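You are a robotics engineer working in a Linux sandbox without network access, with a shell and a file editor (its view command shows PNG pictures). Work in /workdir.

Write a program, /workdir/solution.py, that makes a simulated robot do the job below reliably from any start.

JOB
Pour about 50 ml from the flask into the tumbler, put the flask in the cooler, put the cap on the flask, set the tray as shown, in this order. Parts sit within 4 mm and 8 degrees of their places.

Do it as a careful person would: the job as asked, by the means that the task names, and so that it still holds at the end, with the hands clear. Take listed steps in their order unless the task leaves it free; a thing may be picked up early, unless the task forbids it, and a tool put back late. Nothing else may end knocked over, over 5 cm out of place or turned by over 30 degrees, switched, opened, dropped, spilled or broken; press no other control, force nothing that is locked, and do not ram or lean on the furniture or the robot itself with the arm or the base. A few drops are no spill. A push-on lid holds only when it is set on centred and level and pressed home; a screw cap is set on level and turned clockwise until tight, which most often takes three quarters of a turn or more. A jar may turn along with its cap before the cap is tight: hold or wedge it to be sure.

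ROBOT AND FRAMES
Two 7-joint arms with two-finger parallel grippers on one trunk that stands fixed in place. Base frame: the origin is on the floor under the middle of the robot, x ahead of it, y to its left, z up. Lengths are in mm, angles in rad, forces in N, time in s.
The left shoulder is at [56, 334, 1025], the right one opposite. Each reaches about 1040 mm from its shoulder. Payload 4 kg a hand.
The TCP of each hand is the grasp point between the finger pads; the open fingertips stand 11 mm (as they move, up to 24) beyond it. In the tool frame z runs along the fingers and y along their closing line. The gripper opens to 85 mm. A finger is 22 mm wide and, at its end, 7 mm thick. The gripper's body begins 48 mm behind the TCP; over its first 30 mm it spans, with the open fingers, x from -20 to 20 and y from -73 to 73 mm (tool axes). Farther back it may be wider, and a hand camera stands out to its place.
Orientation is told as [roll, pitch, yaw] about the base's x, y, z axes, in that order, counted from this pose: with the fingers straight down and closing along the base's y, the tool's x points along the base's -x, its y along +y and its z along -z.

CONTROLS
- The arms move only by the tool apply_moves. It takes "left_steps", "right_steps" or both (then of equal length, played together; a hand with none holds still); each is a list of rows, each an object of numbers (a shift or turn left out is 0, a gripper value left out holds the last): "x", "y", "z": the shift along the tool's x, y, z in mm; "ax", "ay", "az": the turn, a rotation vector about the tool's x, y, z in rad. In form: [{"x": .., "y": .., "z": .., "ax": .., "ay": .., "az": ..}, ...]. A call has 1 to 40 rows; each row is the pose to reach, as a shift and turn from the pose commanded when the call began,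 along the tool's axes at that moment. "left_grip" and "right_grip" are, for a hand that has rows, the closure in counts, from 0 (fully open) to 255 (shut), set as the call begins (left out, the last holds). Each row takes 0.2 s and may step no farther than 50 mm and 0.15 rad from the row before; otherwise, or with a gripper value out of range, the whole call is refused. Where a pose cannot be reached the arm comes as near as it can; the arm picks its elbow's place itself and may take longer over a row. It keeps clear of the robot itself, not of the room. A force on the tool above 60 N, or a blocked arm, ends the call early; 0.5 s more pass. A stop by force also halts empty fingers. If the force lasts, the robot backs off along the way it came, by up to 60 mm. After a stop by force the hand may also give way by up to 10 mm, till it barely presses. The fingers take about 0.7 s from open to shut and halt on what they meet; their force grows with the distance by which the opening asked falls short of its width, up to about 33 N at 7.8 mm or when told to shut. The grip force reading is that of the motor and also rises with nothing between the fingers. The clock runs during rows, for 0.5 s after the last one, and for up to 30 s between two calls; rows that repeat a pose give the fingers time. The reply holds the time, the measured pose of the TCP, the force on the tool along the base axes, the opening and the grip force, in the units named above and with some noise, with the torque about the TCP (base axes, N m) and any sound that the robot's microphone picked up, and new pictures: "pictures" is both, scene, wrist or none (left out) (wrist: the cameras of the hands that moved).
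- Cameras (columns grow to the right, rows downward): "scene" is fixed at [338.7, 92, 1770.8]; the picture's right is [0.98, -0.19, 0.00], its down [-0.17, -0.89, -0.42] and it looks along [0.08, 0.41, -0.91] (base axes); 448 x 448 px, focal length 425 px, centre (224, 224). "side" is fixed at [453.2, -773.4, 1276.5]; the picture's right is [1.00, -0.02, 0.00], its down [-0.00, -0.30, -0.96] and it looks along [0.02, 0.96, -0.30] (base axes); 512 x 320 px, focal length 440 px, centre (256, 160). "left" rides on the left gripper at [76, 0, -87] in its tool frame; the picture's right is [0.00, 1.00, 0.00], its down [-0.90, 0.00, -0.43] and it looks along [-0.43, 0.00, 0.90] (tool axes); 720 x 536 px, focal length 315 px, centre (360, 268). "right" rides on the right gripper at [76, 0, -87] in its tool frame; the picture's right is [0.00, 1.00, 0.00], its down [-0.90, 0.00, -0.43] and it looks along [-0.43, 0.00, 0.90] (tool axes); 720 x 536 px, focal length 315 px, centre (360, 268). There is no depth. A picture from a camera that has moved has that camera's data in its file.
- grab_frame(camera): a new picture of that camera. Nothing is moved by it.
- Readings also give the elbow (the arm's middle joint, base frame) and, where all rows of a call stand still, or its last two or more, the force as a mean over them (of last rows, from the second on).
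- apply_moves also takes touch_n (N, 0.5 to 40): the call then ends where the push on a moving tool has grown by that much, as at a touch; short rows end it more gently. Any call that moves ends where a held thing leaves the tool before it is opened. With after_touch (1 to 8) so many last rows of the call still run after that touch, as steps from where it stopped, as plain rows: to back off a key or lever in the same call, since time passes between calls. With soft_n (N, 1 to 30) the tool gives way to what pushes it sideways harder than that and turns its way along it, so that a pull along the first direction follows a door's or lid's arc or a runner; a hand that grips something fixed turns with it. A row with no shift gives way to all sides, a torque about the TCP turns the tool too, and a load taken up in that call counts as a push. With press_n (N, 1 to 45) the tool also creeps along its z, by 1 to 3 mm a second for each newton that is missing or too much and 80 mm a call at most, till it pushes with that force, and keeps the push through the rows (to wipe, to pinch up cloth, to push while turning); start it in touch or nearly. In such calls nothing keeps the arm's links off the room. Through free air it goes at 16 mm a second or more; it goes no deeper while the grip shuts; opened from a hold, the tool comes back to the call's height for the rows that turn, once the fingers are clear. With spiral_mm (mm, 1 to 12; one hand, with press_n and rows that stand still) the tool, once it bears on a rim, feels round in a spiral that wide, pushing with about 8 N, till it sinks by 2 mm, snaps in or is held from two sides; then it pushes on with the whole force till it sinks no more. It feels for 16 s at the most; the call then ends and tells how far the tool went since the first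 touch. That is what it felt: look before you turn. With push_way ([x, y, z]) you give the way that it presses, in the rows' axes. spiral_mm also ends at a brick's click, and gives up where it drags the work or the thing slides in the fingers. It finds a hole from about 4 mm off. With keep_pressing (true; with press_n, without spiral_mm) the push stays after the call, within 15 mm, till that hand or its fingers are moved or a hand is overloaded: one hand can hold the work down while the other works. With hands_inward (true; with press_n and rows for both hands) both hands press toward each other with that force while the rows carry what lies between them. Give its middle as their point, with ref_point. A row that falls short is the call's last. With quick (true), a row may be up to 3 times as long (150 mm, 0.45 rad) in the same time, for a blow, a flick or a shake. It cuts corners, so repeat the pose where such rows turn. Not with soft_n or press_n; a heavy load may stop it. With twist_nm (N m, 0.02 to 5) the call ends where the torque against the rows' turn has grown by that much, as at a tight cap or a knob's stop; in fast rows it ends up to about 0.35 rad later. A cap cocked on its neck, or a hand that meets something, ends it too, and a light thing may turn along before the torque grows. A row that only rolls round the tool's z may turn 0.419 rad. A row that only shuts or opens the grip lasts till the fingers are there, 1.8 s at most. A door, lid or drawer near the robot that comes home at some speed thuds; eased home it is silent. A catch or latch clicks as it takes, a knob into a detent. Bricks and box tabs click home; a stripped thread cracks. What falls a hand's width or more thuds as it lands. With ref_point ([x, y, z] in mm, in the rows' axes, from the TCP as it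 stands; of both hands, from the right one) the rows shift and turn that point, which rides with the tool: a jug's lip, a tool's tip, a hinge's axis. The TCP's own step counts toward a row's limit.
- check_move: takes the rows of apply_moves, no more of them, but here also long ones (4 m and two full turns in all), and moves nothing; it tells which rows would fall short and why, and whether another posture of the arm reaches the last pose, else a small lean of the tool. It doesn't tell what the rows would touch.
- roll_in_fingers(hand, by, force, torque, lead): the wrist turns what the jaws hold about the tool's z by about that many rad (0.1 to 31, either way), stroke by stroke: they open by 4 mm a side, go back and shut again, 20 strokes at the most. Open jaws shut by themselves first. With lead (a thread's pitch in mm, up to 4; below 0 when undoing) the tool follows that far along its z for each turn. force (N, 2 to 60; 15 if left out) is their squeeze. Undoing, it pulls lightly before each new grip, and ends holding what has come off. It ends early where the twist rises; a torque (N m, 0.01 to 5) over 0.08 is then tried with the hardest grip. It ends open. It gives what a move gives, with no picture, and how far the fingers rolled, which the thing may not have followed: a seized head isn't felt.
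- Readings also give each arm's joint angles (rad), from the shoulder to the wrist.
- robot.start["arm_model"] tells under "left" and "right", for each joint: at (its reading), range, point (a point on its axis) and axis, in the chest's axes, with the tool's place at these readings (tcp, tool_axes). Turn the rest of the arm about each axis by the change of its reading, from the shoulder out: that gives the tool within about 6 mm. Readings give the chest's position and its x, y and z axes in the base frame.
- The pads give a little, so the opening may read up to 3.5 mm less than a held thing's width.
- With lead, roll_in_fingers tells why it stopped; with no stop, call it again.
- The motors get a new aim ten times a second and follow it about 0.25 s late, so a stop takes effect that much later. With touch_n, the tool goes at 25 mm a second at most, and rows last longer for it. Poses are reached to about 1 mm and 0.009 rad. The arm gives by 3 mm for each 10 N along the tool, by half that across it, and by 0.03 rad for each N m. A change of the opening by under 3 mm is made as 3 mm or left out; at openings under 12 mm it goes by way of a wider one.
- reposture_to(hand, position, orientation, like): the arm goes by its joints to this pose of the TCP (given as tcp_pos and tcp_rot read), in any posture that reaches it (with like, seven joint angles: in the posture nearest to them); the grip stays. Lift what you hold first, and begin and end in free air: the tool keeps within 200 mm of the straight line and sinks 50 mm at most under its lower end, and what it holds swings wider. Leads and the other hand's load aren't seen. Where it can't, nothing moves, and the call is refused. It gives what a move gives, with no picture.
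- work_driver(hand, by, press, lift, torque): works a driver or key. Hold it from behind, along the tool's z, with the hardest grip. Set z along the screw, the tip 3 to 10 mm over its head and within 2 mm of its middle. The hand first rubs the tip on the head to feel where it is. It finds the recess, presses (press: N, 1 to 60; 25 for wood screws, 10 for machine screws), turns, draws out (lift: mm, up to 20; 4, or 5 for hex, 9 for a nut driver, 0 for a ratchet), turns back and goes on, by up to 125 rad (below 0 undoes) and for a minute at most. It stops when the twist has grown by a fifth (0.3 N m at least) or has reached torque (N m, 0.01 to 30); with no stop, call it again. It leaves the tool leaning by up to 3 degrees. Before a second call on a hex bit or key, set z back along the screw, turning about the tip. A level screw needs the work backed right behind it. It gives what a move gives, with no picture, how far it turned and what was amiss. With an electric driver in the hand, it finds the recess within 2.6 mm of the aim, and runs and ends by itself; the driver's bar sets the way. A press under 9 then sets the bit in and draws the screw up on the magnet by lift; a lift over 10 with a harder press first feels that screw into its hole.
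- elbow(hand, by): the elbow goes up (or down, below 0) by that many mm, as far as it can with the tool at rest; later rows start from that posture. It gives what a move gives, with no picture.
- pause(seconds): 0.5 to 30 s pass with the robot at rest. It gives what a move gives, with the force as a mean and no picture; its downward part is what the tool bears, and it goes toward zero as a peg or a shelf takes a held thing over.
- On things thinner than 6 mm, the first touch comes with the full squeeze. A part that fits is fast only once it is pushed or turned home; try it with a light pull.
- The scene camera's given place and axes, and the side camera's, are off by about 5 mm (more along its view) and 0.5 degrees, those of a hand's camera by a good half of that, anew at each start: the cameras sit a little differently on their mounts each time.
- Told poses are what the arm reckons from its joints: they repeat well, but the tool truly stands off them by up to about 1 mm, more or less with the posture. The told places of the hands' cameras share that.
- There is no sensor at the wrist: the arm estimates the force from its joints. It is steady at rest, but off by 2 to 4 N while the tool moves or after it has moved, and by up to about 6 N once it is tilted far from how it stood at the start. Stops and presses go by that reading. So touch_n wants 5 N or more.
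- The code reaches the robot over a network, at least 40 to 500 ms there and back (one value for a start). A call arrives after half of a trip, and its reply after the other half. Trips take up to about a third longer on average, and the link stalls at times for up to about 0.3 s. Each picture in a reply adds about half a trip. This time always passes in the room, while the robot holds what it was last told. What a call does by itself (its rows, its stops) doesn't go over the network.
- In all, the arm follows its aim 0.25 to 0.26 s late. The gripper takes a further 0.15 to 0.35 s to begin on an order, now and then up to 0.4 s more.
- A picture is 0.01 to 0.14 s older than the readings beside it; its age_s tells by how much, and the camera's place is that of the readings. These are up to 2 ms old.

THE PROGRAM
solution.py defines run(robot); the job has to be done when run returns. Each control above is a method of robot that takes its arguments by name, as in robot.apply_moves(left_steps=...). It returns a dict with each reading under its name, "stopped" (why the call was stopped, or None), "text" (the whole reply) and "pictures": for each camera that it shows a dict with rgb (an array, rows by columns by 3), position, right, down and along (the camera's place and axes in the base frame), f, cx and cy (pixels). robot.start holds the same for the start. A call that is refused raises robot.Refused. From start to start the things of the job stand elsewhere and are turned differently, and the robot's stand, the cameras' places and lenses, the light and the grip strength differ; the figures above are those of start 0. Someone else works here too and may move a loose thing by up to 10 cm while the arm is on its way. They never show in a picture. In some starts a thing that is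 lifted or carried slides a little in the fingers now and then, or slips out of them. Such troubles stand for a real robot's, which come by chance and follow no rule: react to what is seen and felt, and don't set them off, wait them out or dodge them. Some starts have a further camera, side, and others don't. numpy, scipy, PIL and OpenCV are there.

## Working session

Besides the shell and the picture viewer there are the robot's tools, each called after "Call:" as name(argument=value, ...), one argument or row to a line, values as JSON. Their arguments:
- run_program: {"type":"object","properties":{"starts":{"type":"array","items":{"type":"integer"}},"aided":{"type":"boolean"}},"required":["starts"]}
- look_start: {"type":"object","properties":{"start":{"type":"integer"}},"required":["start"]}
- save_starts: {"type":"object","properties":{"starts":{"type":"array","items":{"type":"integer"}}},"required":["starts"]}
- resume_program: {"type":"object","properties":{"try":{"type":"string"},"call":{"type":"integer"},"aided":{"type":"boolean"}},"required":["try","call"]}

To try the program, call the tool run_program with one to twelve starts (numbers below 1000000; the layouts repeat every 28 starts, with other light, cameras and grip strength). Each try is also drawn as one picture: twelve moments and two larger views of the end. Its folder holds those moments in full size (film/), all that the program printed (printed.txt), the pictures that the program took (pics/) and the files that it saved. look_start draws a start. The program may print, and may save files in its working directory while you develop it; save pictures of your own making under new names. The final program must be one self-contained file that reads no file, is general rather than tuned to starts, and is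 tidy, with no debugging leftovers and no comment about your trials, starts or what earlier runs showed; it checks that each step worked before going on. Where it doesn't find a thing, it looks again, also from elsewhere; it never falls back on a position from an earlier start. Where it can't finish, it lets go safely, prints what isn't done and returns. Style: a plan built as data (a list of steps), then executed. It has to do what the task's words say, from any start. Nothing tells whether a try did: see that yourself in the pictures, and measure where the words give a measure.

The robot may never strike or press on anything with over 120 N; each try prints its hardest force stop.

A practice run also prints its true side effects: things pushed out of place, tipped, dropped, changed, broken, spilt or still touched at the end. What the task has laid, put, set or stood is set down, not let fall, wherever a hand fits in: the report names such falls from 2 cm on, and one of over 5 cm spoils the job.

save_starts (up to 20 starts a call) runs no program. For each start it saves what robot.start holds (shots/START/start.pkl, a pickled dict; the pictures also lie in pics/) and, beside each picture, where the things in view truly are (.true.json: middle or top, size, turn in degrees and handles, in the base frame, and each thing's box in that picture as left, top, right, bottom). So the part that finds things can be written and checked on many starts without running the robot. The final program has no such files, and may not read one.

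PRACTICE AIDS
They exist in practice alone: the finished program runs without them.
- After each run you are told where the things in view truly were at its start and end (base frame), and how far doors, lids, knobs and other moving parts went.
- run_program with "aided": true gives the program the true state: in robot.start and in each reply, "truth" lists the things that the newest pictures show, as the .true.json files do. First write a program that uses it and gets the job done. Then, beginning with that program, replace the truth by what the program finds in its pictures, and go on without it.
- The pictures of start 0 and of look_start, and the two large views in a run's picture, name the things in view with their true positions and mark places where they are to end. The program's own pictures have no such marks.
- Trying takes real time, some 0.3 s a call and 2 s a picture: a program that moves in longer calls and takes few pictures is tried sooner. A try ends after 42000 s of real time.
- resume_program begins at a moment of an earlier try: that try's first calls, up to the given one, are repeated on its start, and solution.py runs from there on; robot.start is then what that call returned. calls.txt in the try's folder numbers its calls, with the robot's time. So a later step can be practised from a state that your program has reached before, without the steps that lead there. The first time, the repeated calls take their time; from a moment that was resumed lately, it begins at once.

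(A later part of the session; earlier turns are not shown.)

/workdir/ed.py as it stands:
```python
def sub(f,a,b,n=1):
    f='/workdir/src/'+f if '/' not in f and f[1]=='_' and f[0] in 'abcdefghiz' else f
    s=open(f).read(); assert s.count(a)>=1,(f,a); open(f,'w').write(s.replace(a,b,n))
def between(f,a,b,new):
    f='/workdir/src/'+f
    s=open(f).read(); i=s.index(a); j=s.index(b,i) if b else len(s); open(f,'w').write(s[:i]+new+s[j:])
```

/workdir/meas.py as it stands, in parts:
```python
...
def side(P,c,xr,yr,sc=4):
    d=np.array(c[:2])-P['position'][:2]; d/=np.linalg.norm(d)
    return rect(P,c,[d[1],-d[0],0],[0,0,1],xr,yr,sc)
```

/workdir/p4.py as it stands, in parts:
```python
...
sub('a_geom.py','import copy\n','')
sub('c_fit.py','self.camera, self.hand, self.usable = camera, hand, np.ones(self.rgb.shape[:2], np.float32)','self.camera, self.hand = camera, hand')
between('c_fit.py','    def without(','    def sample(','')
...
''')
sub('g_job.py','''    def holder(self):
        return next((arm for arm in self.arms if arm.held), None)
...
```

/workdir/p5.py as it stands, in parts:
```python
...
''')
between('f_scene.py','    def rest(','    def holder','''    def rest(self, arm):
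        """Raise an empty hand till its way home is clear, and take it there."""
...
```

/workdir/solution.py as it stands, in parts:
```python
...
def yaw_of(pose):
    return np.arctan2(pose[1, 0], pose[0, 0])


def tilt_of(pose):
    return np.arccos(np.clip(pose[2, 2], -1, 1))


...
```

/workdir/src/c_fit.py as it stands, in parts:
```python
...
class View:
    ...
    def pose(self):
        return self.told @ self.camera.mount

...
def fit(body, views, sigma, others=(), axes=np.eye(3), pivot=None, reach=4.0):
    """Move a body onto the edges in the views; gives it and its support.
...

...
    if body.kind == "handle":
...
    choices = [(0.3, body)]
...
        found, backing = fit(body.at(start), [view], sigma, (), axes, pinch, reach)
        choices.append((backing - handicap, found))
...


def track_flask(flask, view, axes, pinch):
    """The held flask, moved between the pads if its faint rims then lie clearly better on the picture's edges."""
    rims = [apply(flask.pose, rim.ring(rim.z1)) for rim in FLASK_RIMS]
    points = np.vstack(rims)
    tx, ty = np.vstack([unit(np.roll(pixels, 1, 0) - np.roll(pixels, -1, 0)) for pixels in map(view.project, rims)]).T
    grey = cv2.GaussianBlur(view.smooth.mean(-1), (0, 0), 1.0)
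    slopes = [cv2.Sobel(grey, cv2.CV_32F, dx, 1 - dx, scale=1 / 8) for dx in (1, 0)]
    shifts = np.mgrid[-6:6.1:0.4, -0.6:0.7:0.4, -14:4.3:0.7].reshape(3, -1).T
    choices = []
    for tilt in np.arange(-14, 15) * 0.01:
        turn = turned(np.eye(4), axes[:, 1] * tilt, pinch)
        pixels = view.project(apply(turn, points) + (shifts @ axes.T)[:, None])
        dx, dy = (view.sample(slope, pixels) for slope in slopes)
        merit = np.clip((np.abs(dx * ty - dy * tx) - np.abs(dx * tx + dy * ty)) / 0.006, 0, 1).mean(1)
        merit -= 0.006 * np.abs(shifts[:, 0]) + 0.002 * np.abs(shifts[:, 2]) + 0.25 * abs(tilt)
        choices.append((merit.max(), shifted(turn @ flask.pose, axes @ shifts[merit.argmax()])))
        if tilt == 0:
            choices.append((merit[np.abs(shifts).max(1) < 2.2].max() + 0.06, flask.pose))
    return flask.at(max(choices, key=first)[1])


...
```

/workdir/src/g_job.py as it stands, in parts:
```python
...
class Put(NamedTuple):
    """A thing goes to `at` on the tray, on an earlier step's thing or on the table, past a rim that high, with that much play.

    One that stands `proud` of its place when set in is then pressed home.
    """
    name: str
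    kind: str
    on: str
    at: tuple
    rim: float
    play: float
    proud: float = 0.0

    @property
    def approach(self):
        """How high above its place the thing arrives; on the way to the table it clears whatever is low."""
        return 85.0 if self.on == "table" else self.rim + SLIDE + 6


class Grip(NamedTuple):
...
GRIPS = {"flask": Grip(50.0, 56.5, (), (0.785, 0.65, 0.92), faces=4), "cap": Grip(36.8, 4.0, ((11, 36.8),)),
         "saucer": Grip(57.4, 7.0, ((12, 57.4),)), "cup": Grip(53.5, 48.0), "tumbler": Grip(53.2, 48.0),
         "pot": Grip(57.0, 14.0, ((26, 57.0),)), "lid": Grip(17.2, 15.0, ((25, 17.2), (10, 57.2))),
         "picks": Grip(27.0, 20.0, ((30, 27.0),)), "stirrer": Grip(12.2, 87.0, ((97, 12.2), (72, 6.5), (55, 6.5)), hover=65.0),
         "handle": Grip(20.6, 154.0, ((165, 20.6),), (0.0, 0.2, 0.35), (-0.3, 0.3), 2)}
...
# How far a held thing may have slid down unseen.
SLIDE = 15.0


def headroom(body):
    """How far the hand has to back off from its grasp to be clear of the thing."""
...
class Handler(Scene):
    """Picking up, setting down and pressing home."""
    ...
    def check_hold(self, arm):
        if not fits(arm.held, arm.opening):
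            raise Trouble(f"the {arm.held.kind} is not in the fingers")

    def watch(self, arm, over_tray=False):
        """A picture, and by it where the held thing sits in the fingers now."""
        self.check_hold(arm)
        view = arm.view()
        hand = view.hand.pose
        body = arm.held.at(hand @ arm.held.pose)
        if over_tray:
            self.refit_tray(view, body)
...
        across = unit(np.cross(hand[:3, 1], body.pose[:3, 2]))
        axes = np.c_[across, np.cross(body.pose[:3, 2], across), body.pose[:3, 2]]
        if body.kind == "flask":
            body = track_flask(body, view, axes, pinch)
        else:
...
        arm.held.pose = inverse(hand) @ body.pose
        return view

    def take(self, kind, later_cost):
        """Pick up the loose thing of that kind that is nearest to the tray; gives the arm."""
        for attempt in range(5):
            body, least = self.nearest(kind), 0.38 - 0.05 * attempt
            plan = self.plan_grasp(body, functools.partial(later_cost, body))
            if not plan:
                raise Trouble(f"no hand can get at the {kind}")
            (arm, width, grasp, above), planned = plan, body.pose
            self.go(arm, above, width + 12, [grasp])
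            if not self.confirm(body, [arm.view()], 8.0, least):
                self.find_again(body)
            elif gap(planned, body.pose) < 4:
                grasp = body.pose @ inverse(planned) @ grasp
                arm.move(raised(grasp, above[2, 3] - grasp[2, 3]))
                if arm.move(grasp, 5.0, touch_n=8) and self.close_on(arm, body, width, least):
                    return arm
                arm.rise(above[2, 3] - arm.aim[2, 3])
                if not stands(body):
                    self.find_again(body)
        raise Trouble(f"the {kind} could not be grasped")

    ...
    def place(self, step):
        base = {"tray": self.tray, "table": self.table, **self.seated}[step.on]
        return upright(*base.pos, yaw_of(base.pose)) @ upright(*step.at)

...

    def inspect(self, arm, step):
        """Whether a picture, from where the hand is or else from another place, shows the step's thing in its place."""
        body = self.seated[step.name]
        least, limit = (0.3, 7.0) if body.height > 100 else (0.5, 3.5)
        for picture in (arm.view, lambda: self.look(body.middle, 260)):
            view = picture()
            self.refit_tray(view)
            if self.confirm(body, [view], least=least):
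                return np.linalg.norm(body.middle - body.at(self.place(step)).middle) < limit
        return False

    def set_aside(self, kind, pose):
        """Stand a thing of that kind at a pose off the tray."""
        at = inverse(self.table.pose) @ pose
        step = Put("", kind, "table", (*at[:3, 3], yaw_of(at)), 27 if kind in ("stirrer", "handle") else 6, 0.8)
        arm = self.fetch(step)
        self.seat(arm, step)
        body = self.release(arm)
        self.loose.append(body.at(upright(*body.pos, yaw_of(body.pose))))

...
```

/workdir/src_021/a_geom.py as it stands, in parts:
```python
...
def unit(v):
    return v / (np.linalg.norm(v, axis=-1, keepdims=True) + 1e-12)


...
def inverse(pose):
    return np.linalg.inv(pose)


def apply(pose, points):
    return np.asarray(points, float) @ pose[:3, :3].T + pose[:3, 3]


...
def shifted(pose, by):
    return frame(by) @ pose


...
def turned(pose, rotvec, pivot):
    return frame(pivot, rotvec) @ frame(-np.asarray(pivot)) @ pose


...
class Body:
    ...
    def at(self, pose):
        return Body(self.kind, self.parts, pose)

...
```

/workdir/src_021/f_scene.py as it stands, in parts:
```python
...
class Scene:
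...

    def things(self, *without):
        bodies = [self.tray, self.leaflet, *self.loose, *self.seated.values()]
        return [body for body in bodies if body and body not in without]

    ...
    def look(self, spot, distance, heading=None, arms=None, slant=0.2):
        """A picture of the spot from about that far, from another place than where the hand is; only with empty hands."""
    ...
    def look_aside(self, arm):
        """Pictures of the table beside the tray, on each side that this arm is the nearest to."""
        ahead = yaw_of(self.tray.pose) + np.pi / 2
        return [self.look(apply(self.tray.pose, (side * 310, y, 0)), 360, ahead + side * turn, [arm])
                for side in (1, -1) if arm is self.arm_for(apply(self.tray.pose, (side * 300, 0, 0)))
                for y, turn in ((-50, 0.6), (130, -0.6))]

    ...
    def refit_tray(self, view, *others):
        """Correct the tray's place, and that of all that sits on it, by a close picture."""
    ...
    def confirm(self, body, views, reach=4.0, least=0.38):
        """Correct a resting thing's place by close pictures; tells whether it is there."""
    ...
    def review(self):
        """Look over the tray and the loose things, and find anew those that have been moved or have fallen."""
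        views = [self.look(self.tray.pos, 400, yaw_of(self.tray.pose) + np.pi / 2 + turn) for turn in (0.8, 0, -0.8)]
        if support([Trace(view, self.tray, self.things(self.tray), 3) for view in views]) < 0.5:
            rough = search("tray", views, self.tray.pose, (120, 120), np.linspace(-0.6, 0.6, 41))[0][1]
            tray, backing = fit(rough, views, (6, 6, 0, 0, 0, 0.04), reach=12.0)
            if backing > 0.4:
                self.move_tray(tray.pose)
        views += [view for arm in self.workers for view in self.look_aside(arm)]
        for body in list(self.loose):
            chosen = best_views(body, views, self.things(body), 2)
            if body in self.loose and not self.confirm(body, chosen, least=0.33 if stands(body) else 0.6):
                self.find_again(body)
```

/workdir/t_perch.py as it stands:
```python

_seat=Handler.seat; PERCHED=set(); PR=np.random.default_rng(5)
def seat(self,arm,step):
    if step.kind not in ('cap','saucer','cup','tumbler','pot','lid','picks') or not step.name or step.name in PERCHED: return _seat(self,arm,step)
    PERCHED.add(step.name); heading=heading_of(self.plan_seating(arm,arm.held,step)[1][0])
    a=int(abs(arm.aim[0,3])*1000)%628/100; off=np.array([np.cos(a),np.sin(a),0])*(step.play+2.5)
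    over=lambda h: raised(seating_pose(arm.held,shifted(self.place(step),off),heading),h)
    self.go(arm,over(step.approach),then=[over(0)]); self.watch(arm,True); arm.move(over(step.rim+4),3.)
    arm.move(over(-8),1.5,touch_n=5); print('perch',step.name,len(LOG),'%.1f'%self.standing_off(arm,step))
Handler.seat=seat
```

```bash
cd /workdir; cp -r src src_021; python - <<'E'
from ed import *
between('g_job.py','    def watch(self, arm, over_tray=False):','    def take(self, kind, later_cost):','''    def watch(self, arm, over_tray=False):
        """A picture, and by it where the held thing sits in the fingers now."""
        self.check_hold(arm)
        view = arm.view()
        hand = view.hand.pose
        body = arm.held.at(hand @ arm.held.pose)
        if over_tray:
            self.refit_tray(view, body)
        tip = GRIPS[body.kind].tip
        pinch = apply(body.pose, (0, 0, min(tip + 15, (tip + body.height) / 2)))
        across = unit(np.cross(hand[:3, 1], body.pose[:3, 2]))
        axes = np.c_[across, np.cross(body.pose[:3, 2], across), body.pose[:3, 2]]
        if body.kind == "flask":
            body = track_flask(body, view, axes, pinch)
        else:
            body = track(body, view, axes, pinch, hand @ arm.taken, arm.doubt)
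        arm.held.pose = inverse(hand) @ body.pose
        return view

''')
sub('c_fit.py','def track_flask(flask','''def track(body, view, axes, pinch, taken, doubt):
    """The held body as the picture bears it out best: as it was taken, slid between the pads, or swung about a bar."""
    steady, slid = doubt * np.array([0.6, 0.4, 0.3, 0.006, 0.012, 0.006]), (1.5, 0.5, 4, 0.012, 0.05, 0.012)
    guesses = [(taken, steady, 2.0 * doubt, 0.0), (body.pose, slid, 9.0, 0.12),
               (shifted(body.pose, -10 * axes[:, 2]), slid, 9.0, 0.27)]
    if body.kind == "handle":
        guesses += [(turned(body.pose, axes[:, 0] * swing, pinch), (1, 0.5, 1, 0.012, 0.02, 0.008), 3.0, 0.07)
                    for swing in np.arange(-7, 8) * 0.03]
    choices = [(0.3, body)]
    for start, sigma, reach, handicap in guesses:
        found, backing = fit(body.at(start), [view], sigma, (), axes, pinch, reach)
        choices.append((backing - handicap, found))
    return max(choices, key=first)[1]


def track_flask(flask''')
E
python ins.py saucer cup tumbler pot picks stirrer flask 2>&1 | cut -c1-200
```

```text
saucer 101 sa sc offA offC dz tilt | true off dz tilt
  med [0.8, 0.8, 0.57, 0.64, 0.05, 0.66, 0.88, 0.14, 0.0]
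  max [0.84, 0.85, 1.52, 1.47, 0.59, 1.44, 2.05, 0.85, 0.0] gain 0.05
  min [0.72, 0.74, 0.05, 0.07, -0.96, 0.14, 0.08, -0.34, 0.0]
     021_start10 33 [0.62, 0.78, 3.21, 3.9, 1.6, 4.47, 3.56, 3.2, 7.0]
     021_start10 38 [0.66, 0.67, 5.37, 5.49, -0.01, 0.58, 3.5, 3.25, 5.0]
     021_start7 105 [0.58, 0.79, 1.79, 2.06, 1.01, 4.09, 2.66, 3.11, 5.0]
     021_start7 110 [0.48, 0.72, 2.9, 2.96, 1.18, 4.36, 2.96, 3.27, 6.0]
     021_start9 26 [0.56, 0.78, 1.05, 1.99, 1.41, 4.04, 2.34, 2.39, 5.0]
     021_start9 31 [0.7, 0.69, 5.45, 5.51, -0.05, 0.73, 3.07, 3.56, 5.0]
cup 53 sa sc offA offC dz tilt | true off dz tilt
  med [0.79, 0.79, 0.9, 1.16, 0.26, 0.49, 1.19, 0.33, 0.0]
  max [0.89, 0.9, 3.6, 3.62, 0.97, 3.32, 4.21, 5.27, 1.0] gain 0.06
  min [0.46, 0.52, 0.28, 0.28, -0.71, 0.05, 0.13, -0.08, 0.0]
     019_start5 101 [0.39, 0.43, 1.1, 2.07, -1.18, 4.86, 7.81, 3.22, 11.0]
     021_start7 116 [0.6, 0.83, 2.82, 2.55, 2.19, 4.52, 1.57, 3.37, 5.0]
     021_start7 130 [0.52, 0.81, 0.67, 3.49, 2.24, 6.37, 3.72, 3.24, 8.0]
tumbler 47 sa sc offA offC dz tilt | true off dz tilt
  med [0.75, 0.76, 0.69, 0.92, 0.28, 0.67, 1.01, -0.19, 0.0]
  max [0.8, 0.8, 3.52, 3.6, 0.76, 3.52, 4.48, 4.9, 2.0] gain 0.05
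  min [0.6, 0.64, 0.09, 0.18, -0.11, 0.06, 0.32, -0.64, 0.0]
     021_start10 87 [0.63, 0.7, 0.95, 2.74, -0.11, 4.77, 3.31, 1.82, 6.0]
     021_start9 91 [0.68, 0.72, 1.43, 2.47, 1.69, 4.39, 2.87, 2.24, 6.0]
pot 54 sa sc offA offC dz tilt | true off dz tilt
  med [0.82, 0.83, 0.48, 0.88, 0.52, 0.85, 0.82, -0.01, 0.0]
  max [0.88, 0.89, 1.1, 1.36, 0.75, 1.28, 2.08, 0.88, 0.0] gain 0.04
  min [0.69, 0.71, 0.12, 0.27, -0.25, 0.13, 0.25, -0.51, 0.0]
     021_start7 140 [0.51, 0.86, 0.82, 3.58, 2.64, 6.37, 2.41, 3.07, 6.0]
     021_start9 96 [0.43, 0.79, 1.05, 2.94, 2.48, 5.56, 1.57, 2.34, 5.0]
picks 48 sa sc offA offC dz tilt | true off dz tilt
  med [0.75, 0.8, 0.42, 1.23, 1.14, 0.81, 0.87, 0.04, 0.0]
  max [0.83, 0.87, 2.37, 2.11, 2.04, 3.68, 2.42, 0.61, 0.0] gain 0.24
  min [0.55, 0.66, 0.07, 0.58, 0.41, 0.13, 0.17, -0.43, 0.0]
     021_start9 106 [0.31, 0.32, 2.99, 3.33, 0.02, 1.56, 9.12, 4.33, 22.0]
stirrer 102 sa sc offA offC dz tilt | true off dz tilt
  med [0.7, 0.73, 0.77, 1.34, 0.13, 1.0, 1.13, 0.92, 0.0]
  max [0.8, 0.82, 3.47, 3.74, 1.05, 2.61, 3.29, 1.61, 2.0] gain 0.19
  min [0.6, 0.64, 0.08, 0.28, -0.62, 0.08, 0.24, -0.1, 0.0]
     012_start31 206 [0.77, 0.79, 5.14, 4.99, -0.11, 2.29, 2.45, 0.93, 4.0]
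     012_start35 96 [0.5, 0.54, 1.72, 1.46, -0.03, 1.54, 3.05, 0.72, 4.0]
     012_start42 82 [0.47, 0.42, 1.3, 1.88, 0.2, 6.69, 2.7, 1.16, 4.0]
     013_start30 85 [0.75, 0.74, 3.76, 3.71, -0.02, 1.26, 2.23, 1.01, 3.0]
     013_start71 82 [0.4, 0.73, 2.99, 3.39, -0.07, 2.78, 2.4, 0.81, 3.0]
     013_start74 90 [0.52, 0.54, 1.25, 1.26, -0.15, 0.35, 2.4, 0.93, 4.0]
     015_start35 311 [0.39, 0.75, 3.52, 3.91, -0.2, 3.03, 3.24, 0.82, 4.0]
     015_start60 139 [0.84, 0.84, 3.58, 3.33, 0.2, 2.19, 1.78, 0.75, 4.0]
     015_start60 205 [0.68, 0.69, 2.23, 2.2, -0.07, 1.37, 3.8, 1.86, 4.0]
     015_start69 117 [0.53, 0.75, 3.3, 2.21, 0.1, 4.1, 1.73, 0.65, 3.0]
     016_start105 81 [0.59, 0.79, 0.79, 0.94, 0.02, 4.06, 2.32, 1.17, 3.0]
     016_start110 95 [0.61, 0.6, 0.11, 0.12, -0.03, 0.04, 4.44, 0.98, 4.0]
     017_start5 111 [0.67, 0.7, 2.82, 2.14, -0.29, 2.96, 2.63, 1.05, 3.0]
     017_start6 110 [0.4, 0.75, 3.74, 3.33, 0.09, 2.95, 3.95, 1.09, 3.0]
     017_start6 119 [0.73, 0.75, 3.99, 3.9, 0.29, 1.48, 2.88, 0.9, 3.0]
     018_start30 206 [0.34, 0.84, 4.26, 3.2, -0.09, 3.85, 2.14, 0.99, 3.0]
     018_start37 139 [0.32, 0.83, 2.97, 3.08, 0.43, 3.99, 2.76, 1.13, 4.0]
     019_start14 154 [0.7, 0.75, 3.7, 4.27, -0.02, 1.54, 2.91, 1.12, 3.0]
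     019_start3 168 [0.39, 0.75, 1.16, 3.74, 0.35, 3.07, 2.79, 1.03, 4.0]
     019_start35 165 [0.47, 0.79, 3.77, 4.63, -0.3, 3.29, 3.26, 0.84, 4.0]
     019_start37 147 [0.67, 0.68, 3.46, 3.01, 0.01, 2.03, 2.3, 1.07, 3.0]
     021_start10 108 [0.63, 0.77, 3.86, 3.08, 0.38, 3.14, 2.01, 1.09, 3.0]
     021_start7 163 [0.36, 0.79, 3.51, 3.32, 0.26, 3.48, 2.64, 0.98, 4.0]
flask 55 sa sc offA offC dz tilt | true off dz tilt
  med [0.58, 0.62, 1.2, 1.68, 0.26, 1.38, 1.21, 0.26, 0.0]
  max [0.67, 0.68, 2.51, 5.03, 1.29, 7.01, 3.81, 0.79, 0.0] gain 0.11
  min [0.46, 0.49, 0.19, 0.38, -0.97, 0.09, 0.19, -0.32, 0.0]
     012_start31 139 [0.46, 0.53, 0.79, 1.94, 0.1, 4.15, 1.12, -0.04, 0.0]
     012_start42 19 [0.58, 0.49, 1.45, 3.22, -0.03, 4.82, 0.72, 0.19, 0.0]
     013_start73 19 [0.56, 0.56, 0.19, 3.97, 0.27, 7.01, 0.19, 0.4, 0.0]
     016_start95 16 [0.59, 0.55, 1.62, 2.25, 0.27, 4.93, 1.83, 0.79, 0.0]
     019_start3 45 [0.48, 0.54, 2.21, 5.03, 0.37, 4.3, 3.16, -0.01, 0.0]
     019_start5 42 [0.6, 0.5, 1.1, 2.72, -0.69, 4.27, 1.32, 0.52, 0.0]
```

```bash
cd /workdir; python - <<'E'
from ed import *
between('g_job.py','    def inspect(self, arm, step):','    def set_aside(self, kind, pose):','''    def inspect(self, arm, step):
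        """Whether the step's thing sits straight in its place, by a picture from where the hand is or else by two more."""
        body, views = self.seated[step.name], [arm.view()]
        least, limit, lean = LEEWAY.get(body.kind, (0.55, 3.5, 0.055))
        self.refit_tray(views[0])
        for turns in ((), (0.9, -0.9)):
            views += [self.look(body.middle, 230, self.ahead + turn, slant=0.6) for turn in turns]
            self.confirm(body, views, least=min(least, 0.5))
            found, backing = fit(body, views, (2.5, 2.5, 1.5, 0.08, 0.08, 0), self.things(body),
                                 pivot=body.middle, reach=6.0)
            off = np.linalg.norm(found.middle - body.at(self.place(step)).middle)
            if backing > least and off < limit and tilt_of(found.pose) < lean:
                return True
        body.pose = found.pose
        return False

''')
sub('g_job.py','''SLIDE = 15.0
''','''SLIDE = 15.0
# For a thing that sits well: the least support of its lines, and how far it may seem to stand aside and to lean.
LEEWAY = {"picks": (0.55, 3.5, 0.1), "stirrer": (0.3, 7.0, 0.15), "flask": (0.3, 7.0, 0.15)}
''')
sub('f_scene.py','''    def things(self, *without):''','''    @property
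    def ahead(self):
        """The heading from the tray's near side to its far side."""
        return yaw_of(self.tray.pose) + np.pi / 2

    def things(self, *without):''')
sub('f_scene.py','''        ahead = yaw_of(self.tray.pose) + np.pi / 2
        return [self.look(apply(self.tray.pose, (side * 310, y, 0)), 360, ahead + side * turn, [arm])''','''        return [self.look(apply(self.tray.pose, (side * 310, y, 0)), 360, self.ahead + side * turn, [arm])''')
sub('f_scene.py','400, yaw_of(self.tray.pose) + np.pi / 2 + turn)','400, self.ahead + turn)')
E
cat >> t_run.py <<'E'
_ins=Handler.inspect
def inspect(self,arm,step):
    n=len(VIEWS); r=_ins(self,arm,step)
    if len(VIEWS)>n+1 or not r:
        F=[f for f in FITS if f['by']=='inspect' and f['views'][0]==n]; b=self.seated[step.name]
        print('  insp',step.name,r,n,['%.2f %.1f %.1f'%(f['s'],np.linalg.norm(b.at(f['after']).middle-b.at(self.place(step)).middle),np.degrees(tilt_of(f['after']))) for f in F])
    return r
Handler.inspect=inspect
E
cat src/*.py t_dbg.py t_run.py t_say.py t_perch.py > solution.py; python -c "import solution"; cat src/d_find.py
```

```text
# ---------------------------------------------------------------- finding things by their colours

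CELL = 2.0
# The range of each tone, counted from the table's.
COLOURS = {"grey": ((-0.55, 0.28), (-0.05, 0.05), (-0.07, 0.06)),
           "white": ((0.3, 2.0), (-0.04, 0.1), (-0.12, 0.08)),
           "bamboo": ((-0.5, 0.8), (0.13, 0.33), (0.16, 0.48)),
           "brown": ((-1.1, 0.1), (0.17, 0.58), (-0.06, 0.22)),
           "wood": ((-1.9, 0.15), (0.2, 0.65), (-0.1, 0.75)),
           "red": ((-1.5, -0.15), (0.22, 3.0), (-0.06, 0.45)),
           "wine": ((-4.0, -0.45), (0.03, 3.0), (-0.07, 0.25)),
           "blue": ((-4.0, 0.3), (-4.0, 0.05), (-3.0, -0.22)),
           "mint": ((-0.2, 0.9), (-0.22, -0.06), (-0.1, 0.08)),
           "yellow": ((-1.3, 0.8), (0.12, 0.5), (0.5, 5.0))}
# Wood is told from the tray's shadows by its red less that share of its yellow.
SHEARS = {"wood": 0.35}
SOFTNESS = np.array([0.15, 0.04, 0.05], np.float32)


def patch(inner, outer, half=(0, 0), at=(0, 0)):
    """Level points that lie between two distances from a point or from a rectangle's rim."""
    step = 1.0 if max(half) < 50 else CELL
    x, y = np.meshgrid(*(np.arange(-h - max(outer, 0), h + max(outer, 0) + 0.1, step) for h in half))
    distance = Prism(0, 1, half=half).outside(np.dstack([x, y, 0 * x]))
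    return np.dstack([x, y])[(distance >= inner) & (distance <= outer)] + at


# What tells each kind: (colour, weight, height, where).
SIGNS = {
    "tray": [("bamboo", 1, 12, patch(-90, -3, (145, 90))), ("bamboo", -1, 12, patch(6, 26, (145, 90)))],
    "table": [("grey", 1, 0, patch(-30, -4, (460, 225))), ("grey", -1, 0, patch(2, 12, (460, 225)))],
    "leaflet": [("white", 0.5, 8, patch(-9, 0, (208, 4), (0, 6))), ("white", -0.5, 0, patch(-9, 0, (208, 4), (0, -8))),
                ("white", 0.5, 60, np.vstack([patch(-9, 0, (4, 20), (x, 30)) for x in (-204, 204)])),
                ("white", -0.5, 60, np.vstack([patch(-9, 0, (4, 20), (x, 30)) for x in (-218, 218)]))],
    "block": [("bamboo", 1, 32, patch(-40, -2, (38, 85))), ("bamboo", -0.7, 32, patch(12, 22, (38, 85))),
              ("brown", 0.5, 170, patch(-9, 0, (6, 38), (-18, 0)))],
    "saucer": [("brown", 1, 14, patch(0, 27)), ("brown", -1, 14, patch(33, 38))],
    "lid": [("brown", 1, 11, patch(0, 27)), ("brown", -1, 11, patch(33, 38))],
    "cup": [("blue", 1, 60, patch(23, 26)), ("blue", -0.7, 68, patch(30, 35))],
    "tumbler": [("red", 1.6, 61, patch(26, 27)), ("red", -1, 61, patch(32, 36))],
    "pot": [("mint", 1.2, 35, patch(26, 28)), ("mint", -0.7, 36, patch(32, 36))],
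    "picks": [("white", 1.4, 38, patch(11.5, 13)), ("white", -0.7, 39, patch(17, 21)), ("white", -0.7, 50, patch(0, 6))],
    "cap": [("white", 1, 16, patch(0, 17)), ("white", -1, 16, patch(22, 27))],
    "juice": [("wine", 1, 0, patch(0, 22)), ("wine", -0.7, 0, patch(32, 38)), ("grey", -0.4, 0, patch(0, 22)),
              ("grey", 0.4, 0, patch(38, 46))],
    "handle": [("brown", 1.2, 170, patch(-9, 0, (6, 38))), ("brown", -1, 170, patch(10, 16, (6, 38)))],
    "stirrer": [("yellow", 1.2, 100, patch(0, 4.5)), ("yellow", -1, 100, patch(9, 13))],
}


def learn_grey(views, spots=None):
    """Take the table's colour from these spots on it, or else from the brighter pixels."""
    for camera in {view.camera for view in views}:
        tones = []
        for view in (view for view in views if view.camera is camera):
            free = view.uncovered(())
            if spots is None:
                low, high = np.percentile(view.tones[..., 0], (60, 85))
                tones.append(view.tones[(view.tones[..., 0] > low) & (view.tones[..., 0] < high) & (free > 0)])
            else:
                pixels = view.project(spots)[None]
                tones.append(view.sample(view.tones, pixels)[view.sample(free, pixels) > 0.9])
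        camera.grey = np.median(np.vstack(tones), axis=0)


def likeness(view, colour):
    low, high = np.array(COLOURS[colour], np.float32).T
    tones = view.tones - view.camera.grey
    tones[..., 1] -= SHEARS.get(colour, 0) * tones[..., 2]
    return np.clip(0.5 + np.minimum(tones - low, high - tones) / SOFTNESS, 0, 1).prod(-1)


def search(kind, views, middle, half, yaws=(0.0,), covers=(), count=1):
    """The best (merit, body) by colour, within `half` of the pose `middle` and turned from it by one of the yaws."""
    rim = int(max(np.linalg.norm(sign[3], axis=1).max() for sign in SIGNS[kind]) / CELL) + 2
    x, y = np.meshgrid(*(np.arange(-int(h / CELL) - rim, int(h / CELL) + rim + 1) * CELL for h in half))
    free = [view.uncovered(covers) for view in views]
    alike = {colour: [likeness(view, colour) * mask for view, mask in zip(views, free)]
             for colour in {sign[0] for sign in SIGNS[kind]}}
    layers = {}
    for colour, height in {(sign[0], sign[2]) for sign in SIGNS[kind]}:
        pixels = [view.project(apply(middle, np.dstack([x, y, 0 * x + height]))) for view in views]
        layers[colour, height] = [sum(view.sample(image, where) for view, image, where in zip(views, images, pixels))
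                                  for images in (alike[colour], free)]
    merit = np.zeros((len(yaws), *x.shape), np.float32)
    for i, yaw in enumerate(yaws):
        for colour, weight, height, points in SIGNS[kind]:
            cells = np.rint(points @ upright(0, 0, 0, yaw)[:2, :2].T / CELL).astype(int) + rim
            kernel = np.zeros((2 * rim + 1,) * 2, np.float32)
            np.add.at(kernel, (cells[:, 1], cells[:, 0]), 1 / len(cells))
            hits, seen = (cv2.filter2D(layer, -1, kernel) for layer in layers[colour, height])
            merit[i] += weight * hits / (seen + 0.2)
    inner = np.s_[rim:-rim, rim:-rim]
    best, turn, x, y = merit.max(0)[inner], merit.argmax(0)[inner], x[inner], y[inner]
    taken = np.zeros(best.shape, np.uint8)
    for body in covers:
        cells = (unapply(middle, apply(body.pose, body.skin(20.0)))[:, :2] - (x[0, 0], y[0, 0])) / CELL
        cv2.fillConvexPoly(taken, cv2.convexHull(cells.astype(np.int32)), 1)
    best[cv2.dilate(taken, np.ones((9, 9))) > 0] = -9
    out = []
    for _ in range(count):
        at = np.unravel_index(best.argmax(), best.shape)
        out.append((float(best[at]), make(kind, middle @ upright(x[at], y[at], 0, yaws[turn[at]]))))
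        best[np.hypot(x - x[at], y - y[at]) < rim * CELL * 0.7] = -9
    return out


def best_views(body, views, others, count=4):
    """The views that show most of a body."""
    def shown(view):
        points = body.lines(view.eye, [*others, view.hand] if view.hand else others)[:, :3]
        return view.shows(view.project(points)).sum() / np.linalg.norm(view.eye - body.pos)
    return sorted(views, key=shown, reverse=True)[:count]


def candidates(kind, views, middle, half, others):
    """(merit by colour, support by edges, body) for the likeliest places of a thing that stands on `middle`'s plane."""
    turns = np.arange({"block": 48, "handle": 24}.get(kind, 1)) * np.pi / 24
    if kind == "juice":
        found = [(merit, body.at(body.pose @ upright(0, 0, 0, yaw))) for level in (40, 52, 64, 76)
                 for merit, body in search(kind, views, raised(middle, level), half, turns, others, 2)
                 for yaw in (0, 0.52, 1.05)]
    else:
        found = search(kind, views, middle, half, turns, others, 5)
    sigma = (5, 5, 6 if kind == "juice" else 0, 0, 0, {"juice": 0.15, "block": 0.05, "handle": 0.05}.get(kind, 0))
    out = []
    for merit, body in found:
        if merit > 0.25:
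            chosen = best_views(body, views, others)
            body, backing = fit(body, chosen, sigma, others, reach=7.0)
            rival = {"saucer": "lid", "lid": "saucer"}.get(kind)
            if not rival or fit(make(rival, body.pose), chosen, sigma, others)[1] < backing:
                out.append((merit, backing, body))
    return sorted(out, key=lambda choice: -choice[0] - 2 * choice[1])


# ---------------------------------------------------------------- finding a thing that has fallen

HUES = {"stirrer": "yellow", "handle": "wood", "saucer": "wood", "lid": "wood", "cap": "white", "picks": "white",
        "pot": "mint"}
VOXEL = 2.5
SPACE = np.array([320.0, 320.0, 200.0])


def carve(colour, views, corner, others):
    """For each voxel of the space from that corner, how well the views agree that it has the colour."""
    points = corner + np.moveaxis(np.indices((SPACE / VOXEL).astype(int)), 0, -1) * VOXEL
    hits, seen = [], []
    for view in views:
        free, pixels = view.uncovered(()), view.project(points.reshape(len(points), -1, 3))
        hits.append(view.sample(likeness(view, colour) * free, pixels).reshape(points.shape[:3]))
        seen.append(view.sample(free, pixels).reshape(points.shape[:3]))
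    likely, volume = sum(hits) > 1.2, np.zeros(points.shape[:3])
    weight = np.full(likely.sum(), 0.5)
    for view, hit, shown in zip(views, hits, seen):
        open_to = ~np.any([other.hides(points[likely], view.eye, 1.5) for other in others], axis=0)
        volume[likely] += open_to * hit[likely]
        weight += open_to * shown[likely]
    volume[likely] = (volume[likely] / weight) ** 3
    return np.pad(volume[1:-1, 1:-1, 1:-1], 1)


def fillings(kind, volume, corner, count):
    """The distinct poses in which the thing best fills the volume, found by climbing from random ones."""
    rng = np.random.default_rng(0)
    body = make(kind, np.eye(4))
    cloud = rng.uniform(body.skin().min(0) - 8, body.skin().max(0) + 8, (4000, 3))
    depth = body.distance(cloud)
    inner, outer = cloud[depth < -0.5][:60], cloud[(depth > 4) & (depth < 8)][:60]
    middle = inner.mean(0)
    probes = np.vstack([inner, outer]) - middle
    weights = np.r_[[1 / len(inner)] * len(inner), [-0.6 / len(outer)] * len(outer)]

    def merit(places, turns):
        cells = np.rint((places[:, None] + probes @ turns.transpose(0, 2, 1) - corner) / VOXEL).astype(int)
        return volume[tuple(np.clip(cells, 0, np.array(volume.shape) - 1).T)].T @ weights

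    cells = rng.choice(volume.size, 30000, p=(volume.ravel() + 1e-12) / (volume + 1e-12).sum())
    turns = Rotation.random(len(cells), rng).as_matrix()
    places = corner + np.transpose(np.unravel_index(cells, volume.shape)) * VOXEL
    places -= (turns @ (rng.choice(inner, len(cells)) - middle)[..., None])[..., 0]
    best = np.argsort(-merit(places, turns))[:400]
    places, turns, merits = places[best], turns[best], merit(places[best], turns[best])
    for spread in np.geomspace(8, 0.7, 300):
        new_places = places + rng.normal(0, spread / 2, places.shape)
        new_turns = Rotation.from_rotvec(rng.normal(0, spread / 40, places.shape)).as_matrix() @ turns
        new_merits = merit(new_places, new_turns)
        up = new_merits > merits
        places[up], turns[up], merits[up] = new_places[up], new_turns[up], new_merits[up]
    out = []
    for i in np.argsort(-merits):
        pose = frame(places[i], turns[i]) @ frame(-middle)
        if len(out) < count and merits[i] > 0.05 and all(gap(pose, other) > 10 for other in out):
            out.append(pose)
    return out


def colour_share(body, views, others):
    """How much of what shows of the thing has its colour."""
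    points = apply(body.pose, body.parts[0].skin(5.0) if body.kind in ("handle", "picks") else body.skin(5.0))
    points += 0.15 * (points.mean(0) - points)
    hits, seen = 0.0, 10.0
    for view in views:
        pixels = view.project(points[~np.any([other.hides(points, view.eye, 1.5) for other in others], axis=0)])[None]
        if pixels.size:
            free = view.uncovered(())
            hits += view.sample(likeness(view, HUES[body.kind]) * free, pixels).sum()
            seen += view.sample(free, pixels).sum()
    return hits / seen


def unrest(body, others):
    """By how many mm the thing floats, is sunk in the table, or has its middle outside of what it rests on."""
    points = apply(body.pose, body.skin(5.0))
    room = np.min([points[:, 2] - TABLE] + [np.maximum(other.distance(points), 0) for other in others], axis=0)
    resting = cv2.convexHull(points[room < room.min() + 3, :2].astype(np.float32))
    outside = -cv2.pointPolygonTest(resting, tuple(points[:, :2].mean(0)), True)
    return max(0.0, abs(room.min()) - 1.5) + max(0.0, outside - 3) / 3


def guesses(kind, views, spot, others):
    """Poses in which a fallen thing may lie: by the space that its colour fills, and level on the table or the tray."""
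    corner = np.array([*(spot[:2] - SPACE[:2] / 2), TABLE - VOXEL])
    volume = carve(HUES[kind], views, corner, others)
    if kind == "handle":
        bars = [fit(make("bar", pose), views, (4, 4, 4, 0.15, 0.15, 0.15), others, reach=6.0)[0]
                for pose in fillings("bar", volume, corner, 4)]
        poses = [bar.pose @ upright(0, 0, 0, roll) @ frame(rot=(np.pi / 2, 0, 0)) @ frame((0, 0, -165))
                 for bar in bars for roll in np.arange(0, 2 * np.pi, 0.04)]
        poses = [pose for pose in poses if pose[2, 3] > TABLE - 15]
        return sorted(poses, key=lambda pose: -support([Trace(view, make(kind, pose), others, 3) for view in views]))[:8]
    poses = fillings(kind, volume, corner, 8)
    level = [body.pose for height in (0, 8, 16)
             for _, body in search(kind, views, upright(*spot[:2], TABLE + height), SPACE[:2] / 2, covers=others[1:], count=2)]
    level += [upright(*apply(pose, (0, 0, 8))[:2], TABLE + height) for pose in poses[:2] for height in (0, 8)]
    return poses + level + [pose @ frame((0, 0, 16), (np.pi, 0, 0)) for pose in level if kind in ("cap", "saucer")]


def fallen(kind, views, spot, others):
    """(merit, body) for the likeliest way in which the thing rests near the spot."""
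    def tried(pose, tilt=0.1):
        body = make(kind, pose)
        for reach in (7.0, 3.0):
            body, backing = fit(body, views, (4, 4, 4, tilt, tilt, 0.1), others, pivot=body.middle, reach=reach)
        return backing + 0.4 * colour_share(body, views, others) - 0.02 * min(unrest(body, others), 10) - 0.5 * tilt, body

    merit, body = max(map(tried, guesses(kind, views, spot, others)), key=first, default=(0.0, None))
    if body is None:
        return merit, body
    choices = [(merit, body), tried(turned(body.pose, body.pose[:3, 0] * np.pi, body.middle))]
    choices += [tried(upright(*body.pos, yaw_of(body.pose)), 0.0) for _, body in choices if tilt_of(body.pose) < 0.12]
    return max(choices, key=first)
```

Call:
run_program(
  starts=[7,9,10,12],
  aided=true,
)

```text
start 7: the program ran to its end; ended at 1908 s after 999 calls; force stops 0; side effects: none; picture: runs/022_start7/film.png
truly, at the start (base frame, mm): flask middle [723.0, -352.0, 809.0], turned 142.0 degrees; tumbler middle [602.0, -445.0, 774.0], turned -164.0 degrees; cooler top [701.0, -87.0, 748.0], turned 90.0 degrees; bamboo drinks tray middle [661.0, -35.0, 760.0], turned -90.0 degrees; wooden saucer middle [559.0, 174.0, 748.0], turned -96.0 degrees; wooden saucer middle [672.0, 179.0, 748.0], turned -96.0 degrees; blue tea cup middle [803.0, 257.0, 774.0], turned -143.0 degrees; drink stirrer middle [621.0, 298.0, 799.0], turned -95.0 degrees; drink stirrer middle [669.0, 294.0, 799.0], turned -95.0 degrees; smoked plum pot middle [721.0, -443.0, 758.0], turned -80.0 degrees; toothpick pot middle [643.0, -347.0, 769.0], turned -101.0 degrees; wooden pot lid middle [685.0, -236.0, 755.0], turned -131.0 degrees; carrying handle middle [649.0, 336.0,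 833.0], turned -95.0 degrees; cap middle [581.0, -257.0, 748.0], turned -13.0 degrees
truly, at the end (base frame, mm): flask middle [701.0, -87.0, 817.0], turned -179.0 degrees; tumbler middle [620.0, 64.0, 794.0], turned -134.0 degrees; cooler top [702.0, -87.0, 748.0], turned 90.0 degrees; bamboo drinks tray middle [662.0, -35.0, 760.0], turned -90.0 degrees; wooden saucer middle [619.0, 63.0, 756.0], turned -126.0 degrees; wooden saucer middle [703.0, 62.0, 756.0], turned -112.0 degrees; blue tea cup middle [701.0, 63.0, 794.0], turned 167.0 degrees; drink stirrer middle [637.0, 2.0, 802.0], turned -180.0 degrees; drink stirrer middle [688.0, 1.0, 802.0], turned -180.0 degrees; smoked plum pot middle [621.0, -135.0, 766.0], turned -2.0 degrees; toothpick pot middle [710.0, -151.0, 777.0], turned 94.0 degrees; wooden pot lid middle [621.0, -135.0, 793.0], turned -143.0 degrees; carrying handle middle [662.0, -35.0, 836.0], turned -90.0 degrees; scrubbing brush middle [465.0, -570.0, 779.0], turned -90.0 degrees; folded blue t-shirt middle [485.0, 536.0, 770.0], turned -89.0 degrees; handle divider middle [610.0, -545.0, 809.0], turned -90.0 degrees
The tumbler holds about 52 ml.
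perch cap on the flask 122 13.8
cap on the flask: the cap does not sit in its place; trying again
perch far saucer 200 5.7
  insp far saucer False 47 ['0.81 4.7 6.6', '0.86 4.7 7.7']
far saucer: the saucer does not sit in its place; trying again
perch near saucer 276 5.8
  insp near saucer False 68 ['0.69 4.4 4.4', '0.84 5.6 6.8']
near saucer: the saucer does not sit in its place; trying again
perch cup on the far saucer 352 4.6
  insp cup on the far saucer False 89 ['0.84 2.5 5.2', '0.85 3.5 6.0']
cup on the far saucer: the cup does not sit in its place; trying again
perch tumbler on the near saucer 430 0.6
  insp tumbler on the near saucer False 110 ['0.73 3.6 0.2', '0.78 4.3 1.4']
tumbler on the near saucer: the tumbler does not sit in its place; trying again
perch plum pot 512 5.0
  insp plum pot True 131 ['0.76 3.2 6.2', '0.75 2.0 2.6']
perch lid on the pot 548 4.3
perch toothpick pot 573 11.0
  insp toothpick pot False 146 ['0.46 1.5 2.5', '0.41 3.2 2.1']
toothpick pot: the picks does not sit in its place; trying again
toothpick pot: the picks does not go into its seat; trying again
finding t 35 | ml0 | ml52 | juice int 53 | flask in  12 1.7 | cap on th 83 0.0 | far sauce 76 1.0 | near sauc 79 1.0 | cup on th 75 0.9 | tumbler o 82 0.7 | plum pot 26 0.5 | lid on th 37 0.0 | toothpick 361 0.9 | far stirr 25 2.1 | near stir 21 0.3 | handle 29 0.0

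start 9: the program ran to its end; ended at 2596 s after 1152 calls; force stops 0; side effects: none; picture: runs/022_start9/film.png
truly, at the start (base frame, mm): flask middle [360.0, -728.0, 809.0], turned 124.0 degrees; tumbler middle [290.0, -552.0, 774.0], turned -135.0 degrees; cooler top [512.0, -491.0, 748.0], turned 43.0 degrees; bamboo drinks tray middle [523.0, -427.0, 760.0], turned -137.0 degrees; wooden saucer middle [599.0, -213.0, 748.0], turned 96.0 degrees; wooden saucer middle [704.0, -318.0, 748.0], turned -110.0 degrees; blue tea cup middle [851.0, -178.0, 774.0], turned -46.0 degrees; drink stirrer middle [718.0, -219.0, 799.0], turned -137.0 degrees; drink stirrer middle [751.0, -254.0, 799.0], turned -137.0 degrees; smoked plum pot middle [375.0, -582.0, 758.0], turned 162.0 degrees; toothpick pot middle [376.0, -361.0, 769.0], turned 50.0 degrees; wooden pot lid middle [218.0, -671.0, 755.0], turned 83.0 degrees; carrying handle middle [764.0, -209.0, 833.0], turned -137.0 degrees; cap middle [345.0, -413.0, 748.0], turned -32.0 degrees; leaflet middle [706.0, -550.0, 873.0], turned -134.0 degrees; drilled block middle [750.0, -221.0, 756.0], turned -47.0 degrees
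truly, at the end (base frame, mm): flask middle [514.0, -492.0, 817.0], turned 133.0 degrees; tumbler middle [567.0, -329.0, 796.0], turned -91.0 degrees; cooler top [513.0, -491.0, 748.0], turned 43.0 degrees; bamboo drinks tray middle [523.0, -427.0, 760.0], turned -137.0 degrees; wooden saucer middle [567.0, -329.0, 756.0], turned 80.0 degrees; wooden saucer middle [624.0, -389.0, 756.0], turned -111.0 degrees; blue tea cup middle [623.0, -388.0, 796.0], turned 14.0 degrees; drink stirrer middle [570.0, -419.0, 802.0], turned -152.0 degrees; drink stirrer middle [536.0, -385.0, 802.0], turned 148.0 degrees; smoked plum pot middle [424.0, -466.0, 766.0], turned -144.0 degrees; toothpick pot middle [473.0, -540.0, 777.0], turned 147.0 degrees; wooden pot lid middle [423.0, -466.0, 794.0], turned 65.0 degrees; carrying handle middle [523.0, -427.0, 836.0], turned -136.0 degrees; cap middle [514.0, -492.0, 881.0], turned 11.0 degrees; leaflet middle [706.0, -550.0, 873.0], turned -134.0 degrees
The tumbler holds about 48 ml.
perch cap on the flask 91 13.7
cap on the flask: the cap does not sit in its place; trying again
perch far saucer 366 5.1
  insp far saucer False 80 ['0.72 1.5 9.1', '0.79 3.4 4.2']
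far saucer: the saucer does not sit in its place; trying again
perch near saucer 431 5.3
  insp near saucer False 101 ['0.79 3.9 4.7', '0.77 3.7 7.0']
near saucer: the saucer does not sit in its place; trying again
perch cup on the far saucer 496 4.2
perch tumbler on the near saucer 519 4.6
  insp tumbler on the near saucer True 127 ['0.73 2.1 4.3', '0.76 2.5 0.7']
perch plum pot 542 5.8
perch lid on the pot 559 5.3
lid on the pot: the lid does not sit in its place; trying again
perch toothpick pot 634 12.1
  insp toothpick pot False 156 ['0.47 0.5 0.2', '0.42 0.2 0.9']
toothpick pot: the picks does not sit in its place; trying again
toothpick pot: no hand can get at the picks; trying again
toothpick pot: no hand can get at the picks; trying again
finding t 25 | ml0 | ml42 | ml48 | juice int 40 | flask in  12 1.2 | cap on th 275 0.0 | far sauce 65 0.5 | near sauc 65 0.8 | cup on th 17 1.3 | tumbler o 29 2.7 | plum pot 17 0.2 | lid on th 74 0.0 | toothpick 461 0.5 | far stirr 21 2.8 | near stir 21 2.1 | handle 28 0.0

start 10: the program ran to its end; ended at 1444 s after 952 calls; force stops 0; side effects: none; picture: runs/022_start10/film.png
truly, at the start (base frame, mm): flask middle [527.0, -320.0, 809.0], turned -179.0 degrees; tumbler middle [533.0, -241.0, 774.0], turned -3.0 degrees; cooler top [660.0, -97.0, 748.0], turned 90.0 degrees; bamboo drinks tray middle [620.0, -45.0, 760.0], turned -90.0 degrees; wooden saucer middle [477.0, 100.0, 748.0], turned -19.0 degrees; wooden saucer middle [579.0, 157.0, 748.0], turned -63.0 degrees; blue tea cup middle [789.0, 286.0, 774.0], turned 130.0 degrees; drink stirrer middle [576.0, 270.0, 799.0], turned -90.0 degrees; drink stirrer middle [624.0, 270.0, 799.0], turned -90.0 degrees; smoked plum pot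 middle [613.0, -265.0, 758.0], turned 71.0 degrees; toothpick pot middle [557.0, -398.0, 769.0], turned -167.0 degrees; wooden pot lid middle [782.0, -380.0, 755.0], turned 98.0 degrees; carrying handle middle [600.0, 310.0, 833.0], turned -90.0 degrees; cap middle [493.0, -453.0, 748.0], turned -117.0 degrees; handle divider middle [560.0, -545.0, 809.0], turned -90.0 degrees; scrubbing brush middle [415.0, -570.0, 779.0], turned -90.0 degrees
truly, at the end (base frame, mm): flask middle [660.0, -94.0, 817.0], turned 89.0 degrees; tumbler middle [533.0, -241.0, 774.0], turned -3.0 degrees; cooler top [660.0, -97.0, 748.0], turned 90.0 degrees; bamboo drinks tray middle [620.0, -45.0, 760.0], turned -90.0 degrees; wooden saucer middle [477.0, 100.0, 748.0], turned -19.0 degrees; wooden saucer middle [579.0, 157.0, 748.0], turned -63.0 degrees; blue tea cup middle [789.0, 286.0, 774.0], turned 130.0 degrees; drink stirrer middle [576.0, 270.0, 799.0], turned -90.0 degrees; drink stirrer middle [624.0, 270.0, 799.0], turned -90.0 degrees; smoked plum pot middle [613.0, -266.0, 758.0], turned 71.0 degrees; toothpick pot middle [557.0, -398.0, 769.0], turned -167.0 degrees; wooden pot lid middle [782.0, -380.0, 755.0], turned 98.0 degrees; carrying handle middle [600.0, 310.0, 833.0], turned -90.0 degrees; handle divider middle [560.0, -545.0, 809.0], turned -90.0 degrees; scrubbing brush middle [415.0, -570.0, 779.0], turned -90.0 degrees; folded blue t-shirt middle [435.0, 536.0, 770.0], turned -89.0 degrees
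The tumbler holds about 50 ml.
perch cap on the flask 105 13.5
cap on the flask: the cap does not sit in its place; trying again
cap on the flask: the cap does not go into its seat; trying again
cap on the flask: the cap does not go into its seat; trying again
cap on the flask: the cap does not go into its seat; trying again
cap on the flask: the cap does not go into its seat; trying again
Stopped: the cap does not go into its seat. Not done: cap on the flask, far saucer, near saucer, cup on the far saucer, tumbler on the near saucer, plum pot, lid on the pot, toothpick pot, far stirrer, near stirrer, handle.
finding t 38 | ml0 | ml50 | juice int 33 | flask in  12 3.1

start 12: the program ran to its end; ended at 1083 s after 633 calls; force stops 0; side effects: none; picture: runs/022_start12/film.png
truly, at the start (base frame, mm): flask middle [678.0, -456.0, 809.0], turned -76.0 degrees; tumbler middle [848.0, -324.0, 774.0], turned 102.0 degrees; cooler top [693.0, -83.0, 748.0], turned 96.0 degrees; bamboo drinks tray middle [648.0, -35.0, 760.0], turned -84.0 degrees; wooden saucer middle [635.0, 171.0, 748.0], turned -177.0 degrees; wooden saucer middle [812.0, 283.0, 748.0], turned 85.0 degrees; blue tea cup middle [771.0, 208.0, 774.0], turned -94.0 degrees; drink stirrer middle [602.0, 244.0, 799.0], turned -94.0 degrees; drink stirrer middle [650.0, 241.0, 799.0], turned -94.0 degrees; smoked plum pot middle [690.0, -247.0, 758.0], turned -142.0 degrees; toothpick pot middle [590.0, -262.0, 769.0], turned 68.0 degrees; wooden pot lid middle [590.0, -337.0, 755.0], turned 62.0 degrees; carrying handle middle [628.0, 283.0, 833.0], turned -94.0 degrees; folded blue t-shirt middle [485.0, 536.0, 770.0], turned -89.0 degrees; folded white t-shirt middle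 [491.0, 542.0, 750.0], turned -91.0 degrees; pink t-shirt middle [495.0, 807.0, 770.0], its own corners (two of the hem, then the upper outer ends) [[441.0, 791.0, 741.0], [453.0, 853.0, 741.0], [477.0, 903.0, 741.0], [539.0, 790.0, 741.0]], the middle of its top edge [483.0, 858.0, 773.0], 21% lying open
truly, at the end (base frame, mm): flask middle [691.0, -82.0, 817.0], turned 8.0 degrees; tumbler middle [597.0, 59.0, 796.0], turned 93.0 degrees; cooler top [693.0, -83.0, 748.0], turned 96.0 degrees; bamboo drinks tray middle [648.0, -36.0, 760.0], turned -84.0 degrees; wooden saucer middle [677.0, 66.0, 756.0], turned 98.0 degrees; wooden saucer middle [596.0, 57.0, 756.0], turned 14.0 degrees; blue tea cup middle [676.0, 67.0, 794.0], turned -100.0 degrees; drink stirrer middle [619.0, -1.0, 802.0], turned -65.0 degrees; drink stirrer middle [667.0, 4.0, 802.0], turned -173.0 degrees; smoked plum pot middle [619.0, -139.0, 766.0], turned -14.0 degrees; toothpick pot middle [707.0, -145.0, 777.0], turned 175.0 degrees; wooden pot lid middle [619.0, -139.0, 793.0], turned 66.0 degrees; carrying handle middle [648.0, -36.0, 836.0], turned -84.0 degrees; scrubbing brush middle [465.0, -570.0, 779.0], turned -90.0 degrees; folded blue t-shirt middle [485.0, 536.0, 770.0], turned -89.0 degrees; handle divider middle [610.0, -545.0, 809.0], turned -90.0 degrees
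The tumbler holds about 47 ml.
perch cap on the flask 117 14.0
perch far saucer 144 5.8
  insp far saucer False 34 ['0.81 2.7 4.8', '0.82 3.7 5.1']
far saucer: the saucer does not sit in its place; trying again
perch near saucer 221 5.2
perch cup on the far saucer 238 4.1
  insp cup on the far saucer False 60 ['0.78 1.8 5.3', '0.83 3.4 6.8']
cup on the far saucer: the cup does not sit in its place; trying again
perch tumbler on the near saucer 334 4.2
perch plum pot 351 5.0
  insp plum pot False 90 ['0.76 4.1 6.0', '0.77 3.4 3.7']
plum pot: the pot does not sit in its place; trying again
perch lid on the pot 420 3.9
perch toothpick pot 444 12.3
  insp toothpick pot False 115 ['0.40 0.9 0.7', '0.37 3.1 3.7']
toothpick pot: the picks does not sit in its place; trying again
finding t 37 | ml0 | ml47 | juice int 53 | flask in  12 1.7 | cap on th 25 0.0 | far sauce 80 1.2 | near sauc 17 1.1 | cup on th 92 0.1 | tumbler o 21 2.3 | plum pot 69 0.6 | lid on th 24 0.0 | toothpick 125 0.7 | far stirr 24 1.1 | near stir 21 0.4 | handle 28 0.0
```

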